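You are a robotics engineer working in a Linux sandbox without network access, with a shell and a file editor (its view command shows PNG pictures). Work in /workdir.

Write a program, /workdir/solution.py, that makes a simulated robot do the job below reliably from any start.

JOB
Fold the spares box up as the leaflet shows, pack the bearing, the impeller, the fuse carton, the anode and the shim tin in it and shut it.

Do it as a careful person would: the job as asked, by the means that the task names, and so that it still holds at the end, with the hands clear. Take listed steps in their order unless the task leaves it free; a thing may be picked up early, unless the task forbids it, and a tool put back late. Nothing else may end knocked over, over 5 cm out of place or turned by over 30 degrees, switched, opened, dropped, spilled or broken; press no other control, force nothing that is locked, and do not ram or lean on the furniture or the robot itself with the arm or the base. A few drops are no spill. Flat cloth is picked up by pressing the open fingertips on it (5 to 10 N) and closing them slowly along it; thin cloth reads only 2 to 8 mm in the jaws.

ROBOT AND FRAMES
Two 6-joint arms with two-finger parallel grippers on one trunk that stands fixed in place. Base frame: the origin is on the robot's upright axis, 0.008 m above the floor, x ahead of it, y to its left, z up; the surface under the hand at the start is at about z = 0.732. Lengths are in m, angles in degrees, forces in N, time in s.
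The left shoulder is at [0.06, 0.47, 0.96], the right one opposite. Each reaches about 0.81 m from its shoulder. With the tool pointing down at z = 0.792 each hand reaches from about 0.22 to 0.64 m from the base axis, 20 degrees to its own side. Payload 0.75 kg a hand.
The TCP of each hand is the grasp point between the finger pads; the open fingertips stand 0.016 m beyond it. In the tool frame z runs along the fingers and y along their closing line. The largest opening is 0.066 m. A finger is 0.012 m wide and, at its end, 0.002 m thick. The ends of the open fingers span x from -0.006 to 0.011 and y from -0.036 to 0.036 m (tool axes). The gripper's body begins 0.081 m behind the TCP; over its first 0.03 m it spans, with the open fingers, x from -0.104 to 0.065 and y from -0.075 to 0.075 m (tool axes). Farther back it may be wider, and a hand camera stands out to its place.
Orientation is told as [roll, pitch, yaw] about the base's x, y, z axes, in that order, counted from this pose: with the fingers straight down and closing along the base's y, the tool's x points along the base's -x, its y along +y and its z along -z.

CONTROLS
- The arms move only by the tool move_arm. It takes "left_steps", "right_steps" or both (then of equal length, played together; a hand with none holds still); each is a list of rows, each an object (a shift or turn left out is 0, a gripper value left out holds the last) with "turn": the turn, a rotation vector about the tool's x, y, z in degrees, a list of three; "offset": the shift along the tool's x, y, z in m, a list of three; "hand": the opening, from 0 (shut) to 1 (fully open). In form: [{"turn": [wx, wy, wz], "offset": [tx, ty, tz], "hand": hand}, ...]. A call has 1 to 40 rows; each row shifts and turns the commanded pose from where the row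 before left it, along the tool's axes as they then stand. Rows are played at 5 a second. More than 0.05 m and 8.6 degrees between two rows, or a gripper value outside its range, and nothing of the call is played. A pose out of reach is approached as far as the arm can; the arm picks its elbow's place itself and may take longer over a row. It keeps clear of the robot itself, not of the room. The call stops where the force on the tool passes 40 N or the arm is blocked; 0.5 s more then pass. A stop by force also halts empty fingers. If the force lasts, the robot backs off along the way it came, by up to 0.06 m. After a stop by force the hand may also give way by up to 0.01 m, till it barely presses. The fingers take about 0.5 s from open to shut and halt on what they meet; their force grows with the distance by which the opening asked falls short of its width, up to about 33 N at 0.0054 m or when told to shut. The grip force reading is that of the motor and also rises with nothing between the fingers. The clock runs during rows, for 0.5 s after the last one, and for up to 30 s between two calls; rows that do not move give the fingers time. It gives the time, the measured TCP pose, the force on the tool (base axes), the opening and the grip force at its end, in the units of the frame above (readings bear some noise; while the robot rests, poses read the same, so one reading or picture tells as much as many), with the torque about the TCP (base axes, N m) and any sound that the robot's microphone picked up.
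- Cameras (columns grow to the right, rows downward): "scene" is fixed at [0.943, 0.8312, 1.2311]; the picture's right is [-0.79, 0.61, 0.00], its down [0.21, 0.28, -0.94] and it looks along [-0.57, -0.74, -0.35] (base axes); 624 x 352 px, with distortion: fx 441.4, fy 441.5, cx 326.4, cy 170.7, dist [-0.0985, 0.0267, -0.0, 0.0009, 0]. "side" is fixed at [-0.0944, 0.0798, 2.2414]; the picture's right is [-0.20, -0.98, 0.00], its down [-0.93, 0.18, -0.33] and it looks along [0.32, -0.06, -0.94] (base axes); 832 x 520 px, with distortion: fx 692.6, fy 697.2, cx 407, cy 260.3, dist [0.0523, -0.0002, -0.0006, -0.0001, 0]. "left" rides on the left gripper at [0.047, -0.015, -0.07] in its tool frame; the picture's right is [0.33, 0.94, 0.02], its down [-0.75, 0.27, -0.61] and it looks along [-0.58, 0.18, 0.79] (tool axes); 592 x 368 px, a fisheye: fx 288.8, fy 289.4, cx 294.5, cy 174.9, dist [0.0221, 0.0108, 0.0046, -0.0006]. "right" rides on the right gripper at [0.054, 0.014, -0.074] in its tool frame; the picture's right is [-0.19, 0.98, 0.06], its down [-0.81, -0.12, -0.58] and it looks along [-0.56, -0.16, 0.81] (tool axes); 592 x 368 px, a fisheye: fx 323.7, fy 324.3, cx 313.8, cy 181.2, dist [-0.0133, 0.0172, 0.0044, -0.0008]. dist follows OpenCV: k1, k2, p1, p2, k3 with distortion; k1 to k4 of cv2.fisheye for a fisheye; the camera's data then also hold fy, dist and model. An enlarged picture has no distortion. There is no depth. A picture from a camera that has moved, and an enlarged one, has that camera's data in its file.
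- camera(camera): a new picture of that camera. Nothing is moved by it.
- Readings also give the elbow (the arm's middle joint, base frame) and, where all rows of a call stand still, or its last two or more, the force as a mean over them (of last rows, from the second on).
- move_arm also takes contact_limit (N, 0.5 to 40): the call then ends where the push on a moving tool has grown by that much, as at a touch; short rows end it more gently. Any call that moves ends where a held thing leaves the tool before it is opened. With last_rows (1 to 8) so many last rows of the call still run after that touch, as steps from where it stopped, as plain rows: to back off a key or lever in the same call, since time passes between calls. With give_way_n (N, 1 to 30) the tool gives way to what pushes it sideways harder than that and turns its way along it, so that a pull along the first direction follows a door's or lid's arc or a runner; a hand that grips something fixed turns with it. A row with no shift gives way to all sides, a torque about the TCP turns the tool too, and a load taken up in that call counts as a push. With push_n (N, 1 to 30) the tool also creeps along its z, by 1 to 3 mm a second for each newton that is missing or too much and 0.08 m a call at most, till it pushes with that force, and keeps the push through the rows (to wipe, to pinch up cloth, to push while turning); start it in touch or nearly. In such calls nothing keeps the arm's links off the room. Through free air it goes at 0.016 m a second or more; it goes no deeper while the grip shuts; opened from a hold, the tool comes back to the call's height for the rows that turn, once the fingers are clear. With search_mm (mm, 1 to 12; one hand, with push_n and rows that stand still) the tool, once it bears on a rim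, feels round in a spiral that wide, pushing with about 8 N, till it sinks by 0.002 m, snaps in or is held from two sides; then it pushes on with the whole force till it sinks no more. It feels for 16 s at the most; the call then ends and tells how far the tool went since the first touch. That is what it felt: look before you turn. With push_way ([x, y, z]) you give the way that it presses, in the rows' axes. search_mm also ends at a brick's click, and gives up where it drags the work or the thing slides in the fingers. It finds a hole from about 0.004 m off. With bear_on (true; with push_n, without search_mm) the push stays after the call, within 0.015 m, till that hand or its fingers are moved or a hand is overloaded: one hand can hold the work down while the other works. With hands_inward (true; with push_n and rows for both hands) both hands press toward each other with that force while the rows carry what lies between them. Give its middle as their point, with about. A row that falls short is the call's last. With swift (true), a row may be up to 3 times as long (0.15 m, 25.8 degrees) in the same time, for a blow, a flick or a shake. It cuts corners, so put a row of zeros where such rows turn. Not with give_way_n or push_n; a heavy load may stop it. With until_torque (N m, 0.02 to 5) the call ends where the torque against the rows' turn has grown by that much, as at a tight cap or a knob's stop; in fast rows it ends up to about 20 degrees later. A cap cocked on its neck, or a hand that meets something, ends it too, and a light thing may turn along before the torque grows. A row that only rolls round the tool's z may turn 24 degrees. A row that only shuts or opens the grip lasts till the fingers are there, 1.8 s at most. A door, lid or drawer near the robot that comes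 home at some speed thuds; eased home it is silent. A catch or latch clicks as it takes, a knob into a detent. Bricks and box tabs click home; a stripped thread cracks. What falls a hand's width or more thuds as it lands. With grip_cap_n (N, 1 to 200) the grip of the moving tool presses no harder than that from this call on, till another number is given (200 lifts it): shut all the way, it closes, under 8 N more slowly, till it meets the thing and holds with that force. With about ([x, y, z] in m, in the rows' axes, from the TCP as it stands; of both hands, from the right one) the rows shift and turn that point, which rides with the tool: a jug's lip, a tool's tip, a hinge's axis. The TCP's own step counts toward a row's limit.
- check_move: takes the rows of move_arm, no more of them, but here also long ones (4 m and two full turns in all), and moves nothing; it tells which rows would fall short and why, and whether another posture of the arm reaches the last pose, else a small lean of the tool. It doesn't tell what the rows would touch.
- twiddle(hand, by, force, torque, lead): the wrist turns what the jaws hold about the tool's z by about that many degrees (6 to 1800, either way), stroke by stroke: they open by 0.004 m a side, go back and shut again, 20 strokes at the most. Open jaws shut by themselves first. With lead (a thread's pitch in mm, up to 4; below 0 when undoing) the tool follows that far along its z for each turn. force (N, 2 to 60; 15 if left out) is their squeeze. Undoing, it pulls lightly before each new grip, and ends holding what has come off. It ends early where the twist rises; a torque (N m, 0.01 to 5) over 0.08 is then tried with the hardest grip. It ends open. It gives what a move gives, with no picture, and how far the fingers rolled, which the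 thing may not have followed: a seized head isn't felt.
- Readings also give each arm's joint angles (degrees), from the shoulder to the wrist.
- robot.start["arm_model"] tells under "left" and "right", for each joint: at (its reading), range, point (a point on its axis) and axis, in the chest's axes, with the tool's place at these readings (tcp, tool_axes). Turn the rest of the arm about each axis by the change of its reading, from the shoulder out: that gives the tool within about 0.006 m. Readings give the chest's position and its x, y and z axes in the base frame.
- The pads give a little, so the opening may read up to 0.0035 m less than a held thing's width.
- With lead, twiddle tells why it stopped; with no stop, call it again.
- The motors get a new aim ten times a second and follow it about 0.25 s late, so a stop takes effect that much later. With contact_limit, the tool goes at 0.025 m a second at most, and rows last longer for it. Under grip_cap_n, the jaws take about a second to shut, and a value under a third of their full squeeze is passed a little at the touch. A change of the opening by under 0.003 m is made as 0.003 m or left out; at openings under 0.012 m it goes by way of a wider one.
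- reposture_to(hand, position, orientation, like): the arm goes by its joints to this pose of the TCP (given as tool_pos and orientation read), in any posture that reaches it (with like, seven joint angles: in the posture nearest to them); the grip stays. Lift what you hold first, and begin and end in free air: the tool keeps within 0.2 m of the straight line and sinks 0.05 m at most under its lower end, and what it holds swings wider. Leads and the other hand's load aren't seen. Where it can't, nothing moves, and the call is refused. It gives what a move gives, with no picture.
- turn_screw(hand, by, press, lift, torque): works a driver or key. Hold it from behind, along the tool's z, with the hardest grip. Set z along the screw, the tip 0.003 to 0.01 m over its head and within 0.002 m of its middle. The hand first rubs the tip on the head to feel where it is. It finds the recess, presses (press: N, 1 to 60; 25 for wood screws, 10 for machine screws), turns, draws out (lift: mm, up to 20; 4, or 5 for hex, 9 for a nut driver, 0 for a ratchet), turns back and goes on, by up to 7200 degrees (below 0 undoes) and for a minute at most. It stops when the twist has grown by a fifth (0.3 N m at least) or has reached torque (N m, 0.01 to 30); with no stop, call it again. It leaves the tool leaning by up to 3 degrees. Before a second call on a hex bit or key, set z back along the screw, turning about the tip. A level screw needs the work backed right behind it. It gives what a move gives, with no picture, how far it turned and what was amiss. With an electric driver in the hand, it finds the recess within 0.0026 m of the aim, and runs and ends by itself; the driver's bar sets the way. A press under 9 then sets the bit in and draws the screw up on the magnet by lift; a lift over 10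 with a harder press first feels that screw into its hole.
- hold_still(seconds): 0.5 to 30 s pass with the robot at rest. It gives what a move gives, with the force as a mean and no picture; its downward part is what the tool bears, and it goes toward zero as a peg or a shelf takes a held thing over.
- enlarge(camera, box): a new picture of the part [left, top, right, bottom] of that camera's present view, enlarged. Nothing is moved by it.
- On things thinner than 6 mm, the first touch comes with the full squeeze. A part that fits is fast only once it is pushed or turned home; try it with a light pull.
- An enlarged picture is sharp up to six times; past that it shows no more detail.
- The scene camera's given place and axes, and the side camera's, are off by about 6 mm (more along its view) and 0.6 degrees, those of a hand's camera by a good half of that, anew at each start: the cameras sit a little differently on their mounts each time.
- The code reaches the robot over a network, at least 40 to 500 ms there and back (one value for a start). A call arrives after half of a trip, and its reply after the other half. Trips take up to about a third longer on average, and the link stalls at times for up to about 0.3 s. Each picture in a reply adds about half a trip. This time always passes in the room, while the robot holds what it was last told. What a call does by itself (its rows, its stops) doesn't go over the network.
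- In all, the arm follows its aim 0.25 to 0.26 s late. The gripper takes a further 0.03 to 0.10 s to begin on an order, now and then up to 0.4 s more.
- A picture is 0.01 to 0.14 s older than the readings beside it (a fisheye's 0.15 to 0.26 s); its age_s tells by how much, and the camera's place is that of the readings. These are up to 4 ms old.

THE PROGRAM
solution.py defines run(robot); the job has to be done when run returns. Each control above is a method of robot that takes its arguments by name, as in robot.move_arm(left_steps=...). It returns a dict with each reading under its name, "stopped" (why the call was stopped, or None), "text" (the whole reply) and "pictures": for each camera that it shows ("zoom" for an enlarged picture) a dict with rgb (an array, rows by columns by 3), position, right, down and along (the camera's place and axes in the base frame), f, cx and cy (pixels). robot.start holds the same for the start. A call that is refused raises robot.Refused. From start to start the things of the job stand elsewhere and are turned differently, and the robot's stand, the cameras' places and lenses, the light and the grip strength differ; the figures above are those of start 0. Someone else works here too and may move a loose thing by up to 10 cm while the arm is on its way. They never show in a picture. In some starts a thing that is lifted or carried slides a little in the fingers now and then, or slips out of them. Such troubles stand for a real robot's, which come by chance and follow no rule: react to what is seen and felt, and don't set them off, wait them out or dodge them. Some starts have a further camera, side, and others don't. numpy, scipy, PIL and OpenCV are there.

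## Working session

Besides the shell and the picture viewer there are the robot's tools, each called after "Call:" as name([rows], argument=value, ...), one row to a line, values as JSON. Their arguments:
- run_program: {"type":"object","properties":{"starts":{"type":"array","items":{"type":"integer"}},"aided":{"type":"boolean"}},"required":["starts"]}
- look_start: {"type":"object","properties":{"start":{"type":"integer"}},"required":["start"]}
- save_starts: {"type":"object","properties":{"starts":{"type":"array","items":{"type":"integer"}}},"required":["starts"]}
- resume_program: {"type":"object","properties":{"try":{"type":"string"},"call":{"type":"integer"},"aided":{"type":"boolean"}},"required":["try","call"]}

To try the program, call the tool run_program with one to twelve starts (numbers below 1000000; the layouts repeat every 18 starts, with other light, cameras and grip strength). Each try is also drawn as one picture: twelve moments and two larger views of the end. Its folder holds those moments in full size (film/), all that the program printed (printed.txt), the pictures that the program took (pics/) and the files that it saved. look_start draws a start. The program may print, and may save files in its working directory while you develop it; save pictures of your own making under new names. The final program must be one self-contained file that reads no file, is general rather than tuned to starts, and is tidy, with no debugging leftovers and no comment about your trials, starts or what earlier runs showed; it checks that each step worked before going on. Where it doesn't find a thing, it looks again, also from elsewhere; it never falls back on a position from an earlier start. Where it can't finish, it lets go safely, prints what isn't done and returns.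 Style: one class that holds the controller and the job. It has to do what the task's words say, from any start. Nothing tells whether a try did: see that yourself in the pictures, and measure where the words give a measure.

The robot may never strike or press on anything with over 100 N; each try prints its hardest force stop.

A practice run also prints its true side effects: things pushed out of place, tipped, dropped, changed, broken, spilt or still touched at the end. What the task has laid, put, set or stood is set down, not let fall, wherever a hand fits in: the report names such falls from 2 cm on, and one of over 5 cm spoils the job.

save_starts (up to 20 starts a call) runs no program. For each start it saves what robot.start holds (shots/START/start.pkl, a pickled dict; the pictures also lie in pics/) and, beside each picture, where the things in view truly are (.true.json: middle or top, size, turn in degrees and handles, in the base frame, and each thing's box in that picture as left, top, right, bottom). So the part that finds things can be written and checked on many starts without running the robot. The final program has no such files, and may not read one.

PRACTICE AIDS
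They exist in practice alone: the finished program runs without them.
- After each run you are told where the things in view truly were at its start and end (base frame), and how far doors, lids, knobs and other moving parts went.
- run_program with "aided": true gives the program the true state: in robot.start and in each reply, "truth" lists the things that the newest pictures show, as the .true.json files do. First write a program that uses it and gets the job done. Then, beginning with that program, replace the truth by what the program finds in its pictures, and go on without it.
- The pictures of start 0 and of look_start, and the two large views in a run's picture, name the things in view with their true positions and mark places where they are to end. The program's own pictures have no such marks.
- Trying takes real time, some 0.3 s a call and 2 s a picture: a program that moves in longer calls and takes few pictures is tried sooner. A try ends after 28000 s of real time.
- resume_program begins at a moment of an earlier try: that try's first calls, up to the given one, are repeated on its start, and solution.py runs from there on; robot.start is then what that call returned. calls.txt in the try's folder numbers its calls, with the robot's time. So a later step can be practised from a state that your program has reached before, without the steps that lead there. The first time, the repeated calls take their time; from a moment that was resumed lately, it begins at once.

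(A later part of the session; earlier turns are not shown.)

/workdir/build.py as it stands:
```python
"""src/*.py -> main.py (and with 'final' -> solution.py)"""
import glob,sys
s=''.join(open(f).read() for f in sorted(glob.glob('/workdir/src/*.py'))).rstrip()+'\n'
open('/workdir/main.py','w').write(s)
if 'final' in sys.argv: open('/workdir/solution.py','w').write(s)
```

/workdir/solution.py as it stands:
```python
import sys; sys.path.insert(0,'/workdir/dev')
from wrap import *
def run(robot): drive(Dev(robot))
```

```bash
cd /workdir && python3 build.py final && wc solution.py && python3 -m py_compile solution.py && head -60 solution.py && grep -n "open(\|import " solution.py
```

```text
 1820 12132 98156 solution.py
"""Fold the spares box, pack the five spares in it and shut it.

Lengths are in mm and angles in degrees, except in the calls to the robot.
Box frame: origin in the middle of the base panel, +X away from the robot, +Y toward the lid.
Hand frame: origin between the fingertips, z toward the wrist, y along the closing line.
"""
from contextlib import suppress
from itertools import compress, product

import cv2
import numpy as np
from scipy.ndimage import map_coordinates
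from scipy.optimize import least_squares
from scipy.spatial import cKDTree
from scipy.spatial.transform import Rotation

LEFT, RIGHT = HANDS = ("left", "right")
OTHER = {LEFT: RIGHT, RIGHT: LEFT}
SIDES = {1: "far", -1: "near"}


def require(condition, complaint):
    if not condition:
        raise RuntimeError(complaint)


# ---------------------------------------------------------------- geometry

def sin(a):
    return np.sin(np.radians(a))


def cos(a):
    return np.cos(np.radians(a))


def atan2(y, x):
    return np.degrees(np.arctan2(y, x))


def norm(v):
    return np.linalg.norm(v, axis=-1)


def unit(v):
    return v / (norm(v)[..., None] + 1e-12)


def at(x=0, y=0, z=0):
    place = np.stack(np.broadcast_arrays(x, y, z), -1)
    frame = np.zeros(place.shape[:-1] + (4, 4)) + np.eye(4)
    frame[..., :3, 3] = place
    return frame


def turn(axis, angle):
    frame = np.zeros(np.shape(angle) + (4, 4)) + np.eye(4)
    i, j = (axis + 1) % 3, (axis + 2) % 3
    frame[..., i, i] = frame[..., j, j] = cos(angle)
    frame[..., j, i] = sin(angle)
7:from contextlib import suppress
8:from itertools import compress, product
10:import cv2
11:import numpy as np
12:from scipy.ndimage import map_coordinates
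13:from scipy.optimize import least_squares
14:from scipy.spatial import cKDTree
15:from scipy.spatial.transform import Rotation
```

Call:
run_program(starts=[100,101,102,103,104,105,106,107,108,109,110,111])

```text
start 100: the program ran to its end; ended at 2143 s after 652 calls; force stops 2, the hardest at 56 N; side effects: none; picture: runs/073_start100/film.png
truly, at the start (base frame, m): spares box middle [0.302, -0.155, 0.747], turned 4.0 degrees; bearing middle [0.495, -0.4, 0.756], turned 20.0 degrees; spares box inside top [0.302, -0.153, 0.749], turned 4.0 degrees; impeller middle [0.422, 0.303, 0.756], turned -161.0 degrees; fuse carton middle [0.36, -0.386, 0.756], turned -127.0 degrees; anode middle [0.257, -0.447, 0.755], turned -30.0 degrees; shim tin middle [0.408, 0.204, 0.756], turned 11.0 degrees; spares box right lid wing middle [0.396, 0.064, 0.747], turned to 0.0 degrees (shut 90.0, open 0.0); spares box right back ear middle [0.414, -0.04, 0.747], turned to 0.0 degrees (shut 90.0, open 0.0); spares box lid middle [0.286, 0.052, 0.747], turned to 0.0 degrees (shut 90.0, open 0.0); spares box back wall middle [0.294, -0.049, 0.747], turned to -0.0 degrees (shut 90.0, open 0.0); spares box lid flap middle [0.279, 0.148, 0.747], turned to 0.0 degrees (shut 90.0, open 0.0); spares box right side middle [0.423, -0.145, 0.747], turned to 0.0 degrees (shut 90.0, open 0.0); spares box left lid wing middle [0.175, 0.047, 0.747], turned to 0.0 degrees (shut 90.0, open 0.0); leaflet middle [0.6, -0.09, 0.879], turned -86.0 degrees; spares box inner wall middle [0.314, -0.316, 0.747], turned to -0.0 degrees (shut 90.0, open 0.0)
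truly, at the end (base frame, m): spares box middle [0.321, -0.129, 0.747], turned -4.0 degrees; bearing middle [0.266, -0.16, 0.759], turned 27.0 degrees; spares box inside top [0.321, -0.127, 0.749], turned -4.0 degrees; impeller middle [0.276, -0.091, 0.759], turned -79.0 degrees; fuse carton middle [0.316, -0.133, 0.759], turned 158.0 degrees; anode middle [0.366, -0.166, 0.758], turned 131.0 degrees; shim tin middle [0.37, -0.099, 0.759], turned -65.0 degrees; spares box wall top middle [0.315, -0.207, 0.797], turned to 88.5 degrees (shut 90.0, open 0.0); spares box front wall middle [0.315, -0.21, 0.772], turned to 89.4 degrees (shut 90.0, open 0.0); spares box lid flap middle [0.316, -0.199, 0.777], turned to 87.3 degrees (shut 90.0, open 0.0); spares box inner wall middle [0.315, -0.203, 0.772], turned to 90.6 degrees (shut 90.0, open 0.0); spares box right front ear middle [0.382, -0.212, 0.772], turned to 89.6 degrees (shut 90.0, open 0.0); spares box left front ear middle [0.248, -0.202, 0.772], turned to 89.6 degrees (shut 90.0, open 0.0); spares box lid middle [0.321, -0.122, 0.797], turned to 92.3 degrees (shut 90.0, open 0.0); spares box right lid wing middle [0.411, -0.131, 0.778], turned to 94.5 degrees (shut 90.0, open 0.0); spares box right side middle [0.416, -0.136, 0.772], turned to 90.7 degrees (shut 90.0, open 0.0)
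truly, parts that move: spares box right lid wing turns from 90 (shut) to 0 (open) degrees: 0 at the start, 0 to 172 on the way, 94.5 at the end; spares box right back ear turns from 90 (shut) to 0 (open) degrees: 0 at the start, -15.4 to 172 on the way, 89.5 at the end; spares box lid turns from 90 (shut) to 0 (open) degrees: 0 at the start, -3.1 to 92.3 on the way, 92.3 at the end; spares box back wall turns from 90 (shut) to 0 (open) degrees: -0 at the start, -1.3 to 90.8 on the way, 87.4 at the end; spares box lid flap turns from 90 (shut) to 0 (open) degrees: 0 at the start, -38.1 to 104.5 on the way, 87.3 at the end; spares box right side turns from 90 (shut) to 0 (open) degrees: 0 at the start, 0 to 142 on the way, 90.7 at the end; spares box left lid wing turns from 90 (shut) to 0 (open) degrees: 0 at the start, -0.1 to 172 on the way, 94.6 at the end; spares box inner wall turns from 90 (shut) to 0 (open) degrees: -0 at the start, -1.2 to 110.6 on the way, 90.6 at the end
Trouble: stopped in row 23 (left hand): the force on the tool passed its limit at 40 N (the readings are from after the stop); the commanded pose is now the measured one
Trouble: stopped in row 5 (right hand): the force on the tool passed its limit at 56 N (the readings are from after the stop); the commanded pose is now the measured one
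Trouble: the shim tin is not in the jaws
The box is packed and shut.

start 101: the program ran to its end; ended at 1668 s after 591 calls; force stops 0; side effects: none; picture: runs/073_start101/film.png
truly, at the start (base frame, m): spares box middle [0.341, -0.138, 0.741], turned 10.0 degrees; bearing middle [0.654, -0.41, 0.75], turned 45.0 degrees; spares box inside top [0.341, -0.137, 0.743], turned 10.0 degrees; impeller middle [0.564, 0.27, 0.75], turned 116.0 degrees; fuse carton middle [0.423, -0.412, 0.75], turned 103.0 degrees; anode middle [0.417, 0.25, 0.749], turned -15.0 degrees; shim tin middle [0.582, -0.545, 0.75], turned 35.0 degrees; spares box back wall middle [0.322, -0.034, 0.741], turned to -0.0 degrees (shut 90.0, open 0.0); spares box lid middle [0.304, 0.066, 0.741], turned to 0.0 degrees (shut 90.0, open 0.0); spares box right back ear middle [0.442, -0.013, 0.741], turned to 0.0 degrees (shut 90.0, open 0.0); spares box right lid wing middle [0.413, 0.089, 0.741], turned to 0.0 degrees (shut 90.0, open 0.0); spares box left back ear middle [0.203, -0.056, 0.741], turned to 0.0 degrees (shut 90.0, open 0.0); spares box right side middle [0.461, -0.117, 0.741], turned to 0.0 degrees (shut 90.0, open 0.0); spares box left lid wing middle [0.195, 0.049, 0.741], turned to 0.0 degrees (shut 90.0, open 0.0); spares box lid flap middle [0.287, 0.161, 0.741], turned to 0.0 degrees (shut 90.0, open 0.0); spares box left side middle [0.222, -0.16, 0.741], turned to 0.0 degrees (shut 90.0, open 0.0)
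truly, at the end (base frame, m): spares box middle [0.371, -0.101, 0.741], turned 4.0 degrees; bearing middle [0.323, -0.137, 0.753], turned -136.0 degrees; spares box inside top [0.371, -0.1, 0.743], turned 4.0 degrees; impeller middle [0.322, -0.07, 0.753], turned 50.0 degrees; fuse carton middle [0.37, -0.102, 0.753], turned 4.0 degrees; anode middle [0.42, -0.068, 0.752], turned -86.0 degrees; shim tin middle [0.422, -0.128, 0.753], turned 87.0 degrees; spares box wall top middle [0.377, -0.18, 0.79], turned to 89.3 degrees (shut 90.0, open 0.0); spares box left front ear middle [0.31, -0.185, 0.766], turned to 89.6 degrees (shut 90.0, open 0.0); spares box front wall middle [0.378, -0.183, 0.766], turned to 89.4 degrees (shut 90.0, open 0.0); spares box inner wall middle [0.377, -0.176, 0.766], turned to 89.9 degrees (shut 90.0, open 0.0); spares box lid flap middle [0.377, -0.171, 0.768], turned to 86.5 degrees (shut 90.0, open 0.0); spares box right front ear middle [0.444, -0.174, 0.765], turned to 89.6 degrees (shut 90.0, open 0.0); spares box left side middle [0.275, -0.109, 0.766], turned to 89.3 degrees (shut 90.0, open 0.0); spares box left lid wing middle [0.28, -0.104, 0.77], turned to 91.7 degrees (shut 90.0, open 0.0); spares box lid middle [0.371, -0.094, 0.789], turned to 93.1 degrees (shut 90.0, open 0.0)
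truly, parts that move: spares box back wall turns from 90 (shut) to 0 (open) degrees: -0 at the start, -0 to 90.9 on the way, 87.5 at the end; spares box lid turns from 90 (shut) to 0 (open) degrees: 0 at the start, -2.2 to 93.1 on the way, 93.1 at the end; spares box right back ear turns from 90 (shut) to 0 (open) degrees: 0 at the start, -8.6 to 172 on the way, 89.6 at the end; spares box right lid wing turns from 90 (shut) to 0 (open) degrees: 0 at the start, 0 to 172 on the way, 95.5 at the end; spares box left back ear turns from 90 (shut) to 0 (open) degrees: 0 at the start, -14.2 to 172 on the way, 89.6 at the end; spares box right side turns from 90 (shut) to 0 (open) degrees: 0 at the start, 0 to 138.8 on the way, 90.5 at the end; spares box left lid wing turns from 90 (shut) to 0 (open) degrees: 0 at the start, 0 to 172 on the way, 91.7 at the end; spares box lid flap turns from 90 (shut) to 0 (open) degrees: 0 at the start, -20.9 to 104.9 on the way, 86.5 at the end
The box is packed and shut.

start 102: the program ran to its end; ended at 1767 s after 605 calls; force stops 0; side effects: none; picture: runs/073_start102/film.png
truly, at the start (base frame, m): spares box middle [0.375, -0.067, 0.747], turned 35.0 degrees; bearing middle [0.269, 0.279, 0.756], turned 174.0 degrees; spares box inside top [0.374, -0.065, 0.748], turned 35.0 degrees; impeller middle [0.691, -0.23, 0.756], turned -138.0 degrees; fuse carton middle [0.577, -0.217, 0.755], turned 177.0 degrees; anode middle [0.439, 0.371, 0.755], turned -158.0 degrees; shim tin middle [0.531, -0.34, 0.755], turned -15.0 degrees; spares box right lid wing middle [0.344, 0.169, 0.747], turned to 0.0 degrees (shut 90.0, open 0.0); spares box lid middle [0.255, 0.103, 0.747], turned to 0.0 degrees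 (shut 90.0, open 0.0); spares box right back ear middle [0.413, 0.089, 0.747], turned to 0.0 degrees (shut 90.0, open 0.0); spares box back wall middle [0.314, 0.02, 0.747], turned to -0.0 degrees (shut 90.0, open 0.0); spares box lid flap middle [0.2, 0.182, 0.747], turned to 0.0 degrees (shut 90.0, open 0.0); spares box left front ear middle [0.337, -0.224, 0.747], turned to -0.0 degrees (shut 90.0, open 0.0); spares box right side middle [0.474, 0.003, 0.747], turned to 0.0 degrees (shut 90.0, open 0.0); spares box front wall middle [0.436, -0.154, 0.747], turned to -0.0 degrees (shut 90.0, open 0.0); spares box wall top middle [0.452, -0.177, 0.747], turned to -0.0 degrees (shut 90.0, open 0.0)
truly, at the end (base frame, m): spares box middle [0.4, -0.096, 0.747], turned 4.0 degrees; bearing middle [0.35, -0.063, 0.759], turned -75.0 degrees; spares box inside top [0.4, -0.094, 0.748], turned 4.0 degrees; impeller middle [0.351, -0.134, 0.759], turned 94.0 degrees; fuse carton middle [0.4, -0.094, 0.758], turned 3.0 degrees; anode middle [0.449, -0.062, 0.758], turned 94.0 degrees; shim tin middle [0.45, -0.125, 0.758], turned -41.0 degrees; spares box wall top middle [0.405, -0.174, 0.796], turned to 89.2 degrees (shut 90.0, open 0.0); spares box left front ear middle [0.338, -0.178, 0.772], turned to 89.6 degrees (shut 90.0, open 0.0); spares box front wall middle [0.405, -0.177, 0.771], turned to 89.4 degrees (shut 90.0, open 0.0); spares box inner wall middle [0.405, -0.17, 0.772], turned to 89.9 degrees (shut 90.0, open 0.0); spares box lid flap middle [0.404, -0.166, 0.772], turned to 85.8 degrees (shut 90.0, open 0.0); spares box right front ear middle [0.472, -0.169, 0.771], turned to 89.6 degrees (shut 90.0, open 0.0); spares box left side middle [0.303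, -0.102, 0.771], turned to 89.5 degrees (shut 90.0, open 0.0); spares box left lid wing middle [0.311, -0.097, 0.775], turned to 100.9 degrees (shut 90.0, open 0.0); spares box lid middle [0.399, -0.089, 0.794], turned to 93.9 degrees (shut 90.0, open 0.0)
truly, parts that move: spares box right lid wing turns from 90 (shut) to 0 (open) degrees: 0 at the start, 0 to 172 on the way, 100.9 at the end; spares box lid turns from 90 (shut) to 0 (open) degrees: 0 at the start, -2.3 to 93.9 on the way, 93.9 at the end; spares box right back ear turns from 90 (shut) to 0 (open) degrees: 0 at the start, -15.1 to 172 on the way, 89.7 at the end; spares box back wall turns from 90 (shut) to 0 (open) degrees: -0 at the start, -0 to 90.9 on the way, 87.6 at the end; spares box lid flap turns from 90 (shut) to 0 (open) degrees: 0 at the start, -15.4 to 107.3 on the way, 85.8 at the end; spares box left front ear turns from 90 (shut) to 0 (open) degrees: -0 at the start, -27.9 to 172 on the way, 89.6 at the end; spares box right side turns from 90 (shut) to 0 (open) degrees: 0 at the start, 0 to 141.9 on the way, 90.7 at the end; spares box front wall turns from 90 (shut) to 0 (open) degrees: -0 at the start, -0.1 to 91.4 on the way, 89.4 at the end
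The box is packed and shut.

start 103: the program ran to its end; ended at 2015 s after 639 calls; force stops 0; side effects: none; picture: runs/073_start103/film.png
truly, at the start (base frame, m): spares box middle [0.337, -0.239, 0.736], turned -4.0 degrees; bearing middle [0.487, -0.49, 0.745], turned -27.0 degrees; spares box inside top [0.337, -0.237, 0.738], turned -4.0 degrees; impeller middle [0.608, 0.17, 0.745], turned -86.0 degrees; fuse carton middle [0.359, -0.588, 0.745], turned -35.0 degrees; anode middle [0.65, -0.524, 0.744], turned -44.0 degrees; shim tin middle [0.502, 0.162, 0.745], turned 143.0 degrees; spares box inner wall middle [0.327, -0.4, 0.736], turned to -0.0 degrees (shut 90.0, open 0.0); spares box wall top middle [0.328, -0.373, 0.736], turned to -0.0 degrees (shut 90.0, open 0.0); spares box front wall middle [0.33, -0.345, 0.736], turned to -0.0 degrees (shut 90.0, open 0.0); spares box left front ear middle [0.209, -0.338, 0.736], turned to -0.0 degrees (shut 90.0, open 0.0); spares box right front ear middle [0.451, -0.354, 0.736], turned to -0.0 degrees (shut 90.0, open 0.0); spares box left side middle [0.216, -0.231, 0.736], turned to 0.0 degrees (shut 90.0, open 0.0); spares box right side middle [0.458, -0.247, 0.736], turned to 0.0 degrees (shut 90.0, open 0.0); spares box back wall middle [0.344, -0.133, 0.736], turned to -0.0 degrees (shut 90.0, open 0.0); spares box left back ear middle [0.223, -0.125, 0.736], turned to 0.0 degrees (shut 90.0, open 0.0)
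truly, at the end (base frame, m): spares box middle [0.365, -0.104, 0.736], turned 12.0 degrees; bearing middle [0.324, -0.146, 0.748], turned -1.0 degrees; spares box inside top [0.364, -0.102, 0.738], turned 12.0 degrees; impeller middle [0.314, -0.083, 0.748], turned -122.0 degrees; fuse carton middle [0.366, -0.102, 0.748], turned 173.0 degrees; anode middle [0.42, -0.126, 0.747], turned -34.0 degrees; shim tin middle [0.406, -0.064, 0.748], turned -152.0 degrees; spares box wall top middle [0.381, -0.181, 0.785], turned to 89.8 degrees (shut 90.0, open 0.0); spares box left front ear middle [0.315, -0.195, 0.761], turned to 89.6 degrees (shut 90.0, open 0.0); spares box front wall middle [0.381, -0.184, 0.761], turned to 89.4 degrees (shut 90.0, open 0.0); spares box inner wall middle [0.38, -0.177, 0.761], turned to 89.3 degrees (shut 90.0, open 0.0); spares box lid flap middle [0.379, -0.173, 0.764], turned to 86.8 degrees (shut 90.0, open 0.0); spares box right front ear middle [0.447, -0.167, 0.761], turned to 89.6 degrees (shut 90.0, open 0.0); spares box left side middle [0.27, -0.124, 0.761], turned to 89.3 degrees (shut 90.0, open 0.0); spares box left lid wing middle [0.276, -0.118, 0.766], turned to 95.2 degrees (shut 90.0, open 0.0); spares box lid middle [0.363, -0.097, 0.785], turned to 92.9 degrees (shut 90.0, open 0.0)
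truly, parts that move: spares box inner wall turns from 90 (shut) to 0 (open) degrees: -0 at the start, -1.4 to 112.3 on the way, 89.3 at the end; spares box wall top turns from 90 (shut) to 0 (open) degrees: -0 at the start, -0 to 97.2 on the way, 89.8 at the end; spares box front wall turns from 90 (shut) to 0 (open) degrees: -0 at the start, -0.1 to 91.4 on the way, 89.4 at the end; spares box left front ear turns from 90 (shut) to 0 (open) degrees: -0 at the start, -12.4 to 172 on the way, 89.6 at the end; spares box right front ear turns from 90 (shut) to 0 (open) degrees: -0 at the start, -17.4 to 172 on the way, 89.6 at the end; spares box left side turns from 90 (shut) to 0 (open) degrees: 0 at the start, 0 to 140.5 on the way, 89.3 at the end; spares box right side turns from 90 (shut) to 0 (open) degrees: 0 at the start, 0 to 142.6 on the way, 90.1 at the end; spares box back wall turns from 90 (shut) to 0 (open) degrees: -0 at the start, -0.2 to 91.3 on the way, 87.5 at the end
The box is packed and shut.

start 104: the program ran to its end; ended at 2634 s after 910 calls; force stops 0; side effects: none; picture: runs/073_start104/film.png
truly, at the start (base frame, m): spares box middle [0.351, -0.215, 0.743], turned 31.0 degrees; bearing middle [0.356, 0.142, 0.752], turned 124.0 degrees; spares box inside top [0.35, -0.213, 0.745], turned 31.0 degrees; impeller middle [0.533, -0.561, 0.752], turned 11.0 degrees; fuse carton middle [0.428, -0.506, 0.752], turned -129.0 degrees; anode middle [0.505, -0.468, 0.751], turned -39.0 degrees; shim tin middle [0.299, 0.193, 0.752], turned -72.0 degrees; spares box lid middle [0.245, -0.037, 0.743], turned to -0.0 degrees (shut 90.0, open 0.0); spares box right lid wing middle [0.339, 0.023, 0.743], turned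 to 0.0 degrees (shut 90.0, open 0.0); spares box back wall middle [0.297, -0.123, 0.743], turned to -0.0 degrees (shut 90.0, open 0.0); spares box lid flap middle [0.196, 0.046, 0.743], turned to 0.0 degrees (shut 90.0, open 0.0); spares box right back ear middle [0.401, -0.062, 0.743], turned to 0.0 degrees (shut 90.0, open 0.0); spares box left front ear middle [0.302, -0.369, 0.743], turned to -0.0 degrees (shut 90.0, open 0.0); spares box left lid wing middle [0.148, -0.091, 0.743], turned to 0.0 degrees (shut 90.0, open 0.0); spares box inner wall middle [0.433, -0.354, 0.743], turned to -0.0 degrees (shut 90.0, open 0.0); spares box wall top middle [0.419, -0.33, 0.743], turned to -0.0 degrees (shut 90.0, open 0.0)
truly, at the end (base frame, m): spares box middle [0.366, -0.118, 0.743], turned 1.0 degrees; bearing middle [0.319, -0.083, 0.755], turned 83.0 degrees; spares box inside top [0.366, -0.116, 0.745], turned 1.0 degrees; impeller middle [0.313, -0.153, 0.755], turned 15.0 degrees; fuse carton middle [0.419, -0.457, 0.761], turned -142.0 degrees; anode middle [0.505, -0.468, 0.751], turned -39.0 degrees; shim tin middle [0.299, 0.31, 0.752], turned -174.0 degrees; spares box lid flap middle [0.362, 0.14, 0.868], turned to 50.0 degrees (shut 90.0, open 0.0); spares box wall top middle [0.368, -0.196, 0.793], turned to 85.7 degrees (shut 90.0, open 0.0); spares box left front ear middle [0.3, -0.197, 0.769], turned to 89.6 degrees (shut 90.0, open 0.0); spares box front wall middle [0.368, -0.2, 0.768], turned to 89.4 degrees (shut 90.0, open 0.0); spares box inner wall middle [0.367, -0.192, 0.769], turned to 93.5 degrees (shut 90.0, open 0.0); spares box right front ear middle [0.434, -0.195, 0.768], turned to 89.6 degrees (shut 90.0, open 0.0); spares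 box left side middle [0.269, -0.119, 0.768], turned to 88.9 degrees (shut 90.0, open 0.0); spares box left lid wing middle [0.275, 0.063, 0.826], turned to 101.5 degrees (shut 90.0, open 0.0); spares box lid middle [0.363, 0.071, 0.809], turned to -0.6 degrees (shut 90.0, open 0.0)
truly, parts that move: spares box lid turns from 90 (shut) to 0 (open) degrees: -0 at the start, -1.8 to 12.2 on the way, -0.6 at the end; spares box right lid wing turns from 90 (shut) to 0 (open) degrees: 0 at the start, 0 to 172 on the way, 95.7 at the end; spares box back wall turns from 90 (shut) to 0 (open) degrees: -0 at the start, -0 to 41.9 on the way, 31.5 at the end; spares box lid flap turns from 90 (shut) to 0 (open) degrees: 0 at the start, -18.7 to 54.2 on the way, 50 at the end; spares box right back ear turns from 90 (shut) to 0 (open) degrees: 0 at the start, -5.5 to 172 on the way, 101 at the end; spares box left front ear turns from 90 (shut) to 0 (open) degrees: -0 at the start, -63.4 to 172 on the way, 89.6 at the end; spares box left lid wing turns from 90 (shut) to 0 (open) degrees: 0 at the start, 0 to 172 on the way, 101.5 at the end; spares box inner wall turns from 90 (shut) to 0 (open) degrees: -0 at the start, -0.9 to 109.9 on the way, 93.5 at the end
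Trouble: the right hand does not reach
Trouble: the fuse carton is not in the jaws
Trouble: the fuse carton is not to be seen
Trouble: the fuse carton is not to be seen
Trouble: the fuse carton is not to be seen
Trouble: the fuse carton is not to be seen
Not done: pack the fuse carton; pack the anode; pack the shim tin; shut the lid

start 105: the program ran to its end; ended at 1580 s after 569 calls; force stops 0; side effects: none; picture: runs/073_start105/film.png
truly, at the start (base frame, m): spares box middle [0.429, -0.098, 0.749], turned 5.0 degrees; bearing middle [0.593, 0.247, 0.758], turned -52.0 degrees; spares box inside top [0.429, -0.096, 0.75], turned 5.0 degrees; impeller middle [0.462, -0.418, 0.758], turned -2.0 degrees; fuse carton middle [0.596, -0.444, 0.757], turned 59.0 degrees; anode middle [0.417, 0.316, 0.757], turned -91.0 degrees; shim tin middle [0.769, -0.365, 0.757], turned 4.0 degrees; spares box left lid wing middle [0.3, 0.102, 0.749], turned to 0.0 degrees (shut 90.0, open 0.0); spares box inner wall middle [0.443, -0.259, 0.749], turned to -0.0 degrees (shut 90.0, open 0.0); spares box lid middle [0.411, 0.108, 0.749], turned to 0.0 degrees (shut 90.0, open 0.0); spares box wall top middle [0.441, -0.232, 0.749], turned to -0.0 degrees (shut 90.0, open 0.0); spares box left back ear middle [0.299, -0.003, 0.749], turned to 0.0 degrees (shut 90.0, open 0.0); spares box front wall middle [0.439, -0.204, 0.749], turned to -0.0 degrees (shut 90.0, open 0.0); spares box back wall middle [0.42, 0.008, 0.749], turned to -0.0 degrees (shut 90.0, open 0.0); spares box lid flap middle [0.402, 0.205, 0.749], turned to 0.0 degrees (shut 90.0, open 0.0); spares box left front ear middle [0.318, -0.216, 0.749], turned to -0.0 degrees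 (shut 90.0, open 0.0)
truly, at the end (base frame, m): spares box middle [0.391, -0.097, 0.749], turned 1.0 degrees; bearing middle [0.342, -0.062, 0.761], turned -123.0 degrees; spares box inside top [0.39, -0.095, 0.75], turned 1.0 degrees; impeller middle [0.341, -0.129, 0.761], turned 17.0 degrees; fuse carton middle [0.387, -0.097, 0.77], turned 2.0 degrees; anode middle [0.44, -0.062, 0.76], turned 106.0 degrees; shim tin middle [0.443, -0.126, 0.76], turned -81.0 degrees; spares box wall top middle [0.392, -0.176, 0.798], turned to 89.2 degrees (shut 90.0, open 0.0); spares box left front ear middle [0.325, -0.177, 0.773], turned to 89.6 degrees (shut 90.0, open 0.0); spares box front wall middle [0.392, -0.179, 0.773], turned to 89.4 degrees (shut 90.0, open 0.0); spares box inner wall middle [0.392, -0.172, 0.774], turned to 89.9 degrees (shut 90.0, open 0.0); spares box lid flap middle [0.392, -0.167, 0.778], turned to 87.1 degrees (shut 90.0, open 0.0); spares box right front ear middle [0.459, -0.174, 0.773], turned to 89.6 degrees (shut 90.0, open 0.0); spares box left lid wing middle [0.3, -0.095, 0.779], turned to 93.3 degrees (shut 90.0, open 0.0); spares box left side middle [0.294, -0.099, 0.773], turned to 89.8 degrees (shut 90.0, open 0.0); spares box lid middle [0.39, -0.09, 0.798], turned to 92.5 degrees (shut 90.0, open 0.0)
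truly, parts that move: spares box left lid wing turns from 90 (shut) to 0 (open) degrees: 0 at the start, -2.8 to 172 on the way, 93.3 at the end; spares box inner wall turns from 90 (shut) to 0 (open) degrees: -0 at the start, -1.1 to 110.9 on the way, 89.9 at the end; spares box lid turns from 90 (shut) to 0 (open) degrees: 0 at the start, -2.8 to 92.5 on the way, 92.5 at the end; spares box wall top turns from 90 (shut) to 0 (open) degrees: -0 at the start, -0 to 97.6 on the way, 89.2 at the end; spares box left back ear turns from 90 (shut) to 0 (open) degrees: 0 at the start, -35.4 to 172 on the way, 89.4 at the end; spares box front wall turns from 90 (shut) to 0 (open) degrees: -0 at the start, -0.1 to 91.4 on the way, 89.4 at the end; spares box back wall turns from 90 (shut) to 0 (open) degrees: -0 at the start, -0 to 90.9 on the way, 87.4 at the end; spares box lid flap turns from 90 (shut) to 0 (open) degrees: 0 at the start, -20.1 to 108.1 on the way, 87.1 at the end
The box is packed and shut.

start 106: the program ran to its end; ended at 1661 s after 590 calls; force stops 0; side effects: none; picture: runs/073_start106/film.png
truly, at the start (base frame, m): spares box middle [0.354, -0.115, 0.742], turned 5.0 degrees; bearing middle [0.54, 0.195, 0.751], turned -22.0 degrees; spares box inside top [0.354, -0.114, 0.744], turned 5.0 degrees; impeller middle [0.467, 0.23, 0.751], turned -46.0 degrees; fuse carton middle [0.499, -0.383, 0.751], turned 74.0 degrees; anode middle [0.281, -0.393, 0.75], turned 18.0 degrees; shim tin middle [0.639, -0.432, 0.751], turned 173.0 degrees; spares box back wall middle [0.345, -0.01, 0.742], turned to -0.0 degrees (shut 90.0, open 0.0); spares box lid middle [0.336, 0.091, 0.742], turned to 0.0 degrees (shut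 90.0, open 0.0); spares box right back ear middle [0.465, 0.001, 0.742], turned to 0.0 degrees (shut 90.0, open 0.0); spares box right lid wing middle [0.446, 0.104, 0.742], turned to 0.0 degrees (shut 90.0, open 0.0); spares box left lid wing middle [0.225, 0.084, 0.742], turned to 0.0 degrees (shut 90.0, open 0.0); spares box left back ear middle [0.224, -0.021, 0.742], turned to 0.0 degrees (shut 90.0, open 0.0); spares box lid flap middle [0.327, 0.187, 0.742], turned to 0.0 degrees (shut 90.0, open 0.0); spares box right side middle [0.475, -0.105, 0.742], turned to 0.0 degrees (shut 90.0, open 0.0); spares box left side middle [0.233, -0.126, 0.742], turned to 0.0 degrees (shut 90.0, open 0.0)
truly, at the end (base frame, m): spares box middle [0.351, -0.114, 0.742], turned -2.0 degrees; bearing middle [0.304, -0.076, 0.754], turned -50.0 degrees; spares box inside top [0.351, -0.112, 0.744], turned -2.0 degrees; impeller middle [0.4, -0.089, 0.754], turned 147.0 degrees; fuse carton middle [0.302, -0.145, 0.754], turned 43.0 degrees; anode middle [0.352, -0.114, 0.753], turned -1.0 degrees; shim tin middle [0.399, -0.15, 0.754], turned 151.0 degrees; spares box wall top middle [0.348, -0.192, 0.792], turned to 90.0 degrees (shut 90.0, open 0.0); spares box front wall middle [0.348, -0.196, 0.767], turned to 89.4 degrees (shut 90.0, open 0.0); spares box left front ear middle [0.281, -0.19, 0.767], turned to 89.6 degrees (shut 90.0, open 0.0); spares box inner wall middle [0.349, -0.189, 0.767], turned to 89.2 degrees (shut 90.0, open 0.0); spares box lid flap middle [0.349, -0.184, 0.769], turned to 86.4 degrees (shut 90.0, open 0.0); spares box right front ear middle [0.415, -0.194, 0.767], turned to 89.6 degrees (shut 90.0, open 0.0); spares box lid middle [0.351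, -0.107, 0.79], turned to 93.3 degrees (shut 90.0, open 0.0); spares box left lid wing middle [0.26, -0.107, 0.772], turned to 93.8 degrees (shut 90.0, open 0.0); spares box left side middle [0.254, -0.111, 0.767], turned to 89.9 degrees (shut 90.0, open 0.0)
truly, parts that move: spares box back wall turns from 90 (shut) to 0 (open) degrees: -0 at the start, -0 to 90.7 on the way, 87.5 at the end; spares box lid turns from 90 (shut) to 0 (open) degrees: 0 at the start, -1.6 to 93.3 on the way, 93.3 at the end; spares box right back ear turns from 90 (shut) to 0 (open) degrees: 0 at the start, -11.2 to 172 on the way, 89.5 at the end; spares box right lid wing turns from 90 (shut) to 0 (open) degrees: 0 at the start, 0 to 172 on the way, 96.1 at the end; spares box left lid wing turns from 90 (shut) to 0 (open) degrees: 0 at the start, -1.4 to 172 on the way, 93.8 at the end; spares box left back ear turns from 90 (shut) to 0 (open) degrees: 0 at the start, -44.2 to 172 on the way, 89.4 at the end; spares box lid flap turns from 90 (shut) to 0 (open) degrees: 0 at the start, -20.8 to 112.2 on the way, 86.4 at the end; spares box right side turns from 90 (shut) to 0 (open) degrees: 0 at the start, 0 to 140 on the way, 90.7 at the end
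The box is packed and shut.

start 107: the program ran to its end; ended at 1630 s after 599 calls; force stops 0; side effects: none; picture: runs/073_start107/film.png
truly, at the start (base frame, m): spares box middle [0.376, -0.005, 0.736], turned 34.0 degrees; bearing middle [0.573, -0.204, 0.745], turned -115.0 degrees; spares box inside top [0.375, -0.004, 0.737], turned 34.0 degrees; impeller middle [0.519, -0.247, 0.745], turned 106.0 degrees; fuse carton middle [0.298, 0.371, 0.744], turned 139.0 degrees; anode middle [0.687, -0.178, 0.744], turned 86.0 degrees; shim tin middle [0.43, 0.346, 0.744], turned 0.0 degrees; spares box back wall middle [0.316, 0.083, 0.736], turned to -0.0 degrees (shut 90.0, open 0.0); spares box lid middle [0.259, 0.166, 0.736], turned to 0.0 degrees (shut 90.0, open 0.0); spares box right back ear middle [0.416, 0.15, 0.736], turned to 0.0 degrees (shut 90.0, open 0.0); spares box right lid wing middle [0.349, 0.231, 0.736], turned to 0.0 degrees (shut 90.0, open 0.0); spares box right side middle [0.476, 0.063, 0.736], turned to 0.0 degrees (shut 90.0, open 0.0); spares box lid flap middle [0.205, 0.246, 0.736], turned to 0.0 degrees (shut 90.0, open 0.0); spares box left lid wing middle [0.166, 0.106, 0.736], turned to 0.0 degrees (shut 90.0, open 0.0); spares box left back ear middle [0.216, 0.014, 0.736], turned to 0.0 degrees (shut 90.0, open 0.0); leaflet middle [0.607, 0.132, 0.867], turned -58.0 degrees
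truly, at the end (base frame, m): spares box middle [0.371, -0.027, 0.736], turned -1.0 degrees; bearing middle [0.321, -0.058, 0.748], turned 73.0 degrees; spares box inside top [0.371, -0.026, 0.737], turned -1.0 degrees; impeller middle [0.37, -0.028, 0.748], turned 118.0 degrees; fuse carton middle [0.321, 0.008, 0.747], turned 134.0 degrees; anode middle [0.426, -0.064, 0.747], turned 52.0 degrees; shim tin middle [0.421, 0.003, 0.747], turned 33.0 degrees; spares box wall top middle [0.37, -0.106, 0.785], turned to 90.3 degrees (shut 90.0, open 0.0); spares box left front ear middle [0.303, -0.104, 0.76], turned to 89.6 degrees (shut 90.0, open 0.0); spares box front wall middle [0.37, -0.109, 0.761], turned to 89.4 degrees (shut 90.0, open 0.0); spares box inner wall middle [0.37, -0.102, 0.761], turned to 88.9 degrees (shut 90.0, open 0.0); spares box lid flap middle [0.37, -0.097, 0.765], turned to 87.2 degrees (shut 90.0, open 0.0); spares box right front ear middle [0.437, -0.107, 0.76], turned to 89.6 degrees (shut 90.0, open 0.0); spares box left back ear middle [0.304, 0.052, 0.76], turned to 89.7 degrees (shut 90.0, open 0.0); spares box back wall middle [0.373, 0.055, 0.761], turned to 87.4 degrees (shut 90.0, open 0.0); leaflet middle [0.613, 0.136, 0.867], turned -59.0 degrees
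truly, parts that move: spares box back wall turns from 90 (shut) to 0 (open) degrees: -0 at the start, -0.2 to 90.9 on the way, 87.4 at the end; spares box lid turns from 90 (shut) to 0 (open) degrees: 0 at the start, -3.1 to 92.4 on the way, 92.4 at the end; spares box right back ear turns from 90 (shut) to 0 (open) degrees: 0 at the start, -11.1 to 172 on the way, 89.5 at the end; spares box right lid wing turns from 90 (shut) to 0 (open) degrees: 0 at the start, 0 to 172 on the way, 93.6 at the end; spares box right side turns from 90 (shut) to 0 (open) degrees: 0 at the start, 0 to 139.9 on the way, 90.4 at the end; spares box lid flap turns from 90 (shut) to 0 (open) degrees: 0 at the start, -19.6 to 114.4 on the way, 87.2 at the end; spares box left lid wing turns from 90 (shut) to 0 (open) degrees: 0 at the start, -0.2 to 172 on the way, 94.1 at the end; spares box left back ear turns from 90 (shut) to 0 (open) degrees: 0 at the start, -29.1 to 172 on the way, 89.7 at the end
The box is packed and shut.

start 108: the program ran to its end; ended at 1637 s after 603 calls; force stops 0; side effects: none; picture: runs/073_start108/film.png
truly, at the start (base frame, m): spares box middle [0.324, -0.24, 0.735], turned 0.0 degrees; bearing middle [0.648, 0.09, 0.743], turned 98.0 degrees; spares box inside top [0.324, -0.239, 0.736], turned 0.0 degrees; impeller middle [0.565, -0.542, 0.744], turned -150.0 degrees; fuse carton middle [0.34, -0.56, 0.743], turned -85.0 degrees; anode middle [0.478, -0.434, 0.743], turned 122.0 degrees; shim tin middle [0.453, 0.301, 0.743], turned -106.0 degrees; spares box lid middle [0.322, -0.033, 0.735], turned to 0.0 degrees (shut 90.0, open 0.0); spares box left lid wing middle [0.212, -0.031, 0.735], turned to 0.0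 degrees (shut 90.0, open 0.0); spares box lid flap middle [0.322, 0.063, 0.735], turned to 0.0 degrees (shut 90.0, open 0.0); spares box inner wall middle [0.325, -0.402, 0.735], turned to -0.0 degrees (shut 90.0, open 0.0); spares box wall top middle [0.325, -0.375, 0.735], turned to -0.0 degrees (shut 90.0, open 0.0); spares box back wall middle [0.323, -0.134, 0.735], turned to -0.0 degrees (shut 90.0, open 0.0); spares box front wall middle [0.325, -0.347, 0.735], turned to -0.0 degrees (shut 90.0, open 0.0); spares box right front ear middle [0.446, -0.347, 0.735], turned to -0.0 degrees (shut 90.0, open 0.0); spares box right lid wing middle [0.433, -0.029, 0.735], turned to 0.0 degrees (shut 90.0, open 0.0)
truly, at the end (base frame, m): spares box middle [0.395, -0.065, 0.735], turned 3.0 degrees; bearing middle [0.396, -0.067, 0.746], turned 48.0 degrees; spares box inside top [0.395, -0.063, 0.736], turned 3.0 degrees; impeller middle [0.348, -0.099, 0.747], turned -161.0 degrees; fuse carton middle [0.34, -0.031, 0.746], turned 138.0 degrees; anode middle [0.443, -0.095, 0.746], turned -42.0 degrees; shim tin middle [0.442, -0.034, 0.746], turned -72.0 degrees; spares box wall top middle [0.4, -0.143, 0.784], turned to 89.9 degrees (shut 90.0, open 0.0); spares box left front ear middle [0.333, -0.147, 0.759], turned to 89.6 degrees (shut 90.0, open 0.0); spares box front wall middle [0.4, -0.147, 0.759], turned to 89.4 degrees (shut 90.0, open 0.0); spares box inner wall middle [0.399, -0.139, 0.76], turned to 89.3 degrees (shut 90.0, open 0.0); spares box lid flap middle [0.399, -0.135, 0.763], turned to 87.0 degrees (shut 90.0, open 0.0); spares box right front ear middle [0.467, -0.139, 0.759], turned to 89.6 degrees (shut 90.0, open 0.0); leaflet middle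 [0.603, -0.19, 0.866], turned -96.0 degrees; spares box left lid wing middle [0.304, -0.066, 0.765], turned to 91.6 degrees (shut 90.0, open 0.0); spares box left side middle [0.299, -0.07, 0.759], turned to 90.1 degrees (shut 90.0, open 0.0)
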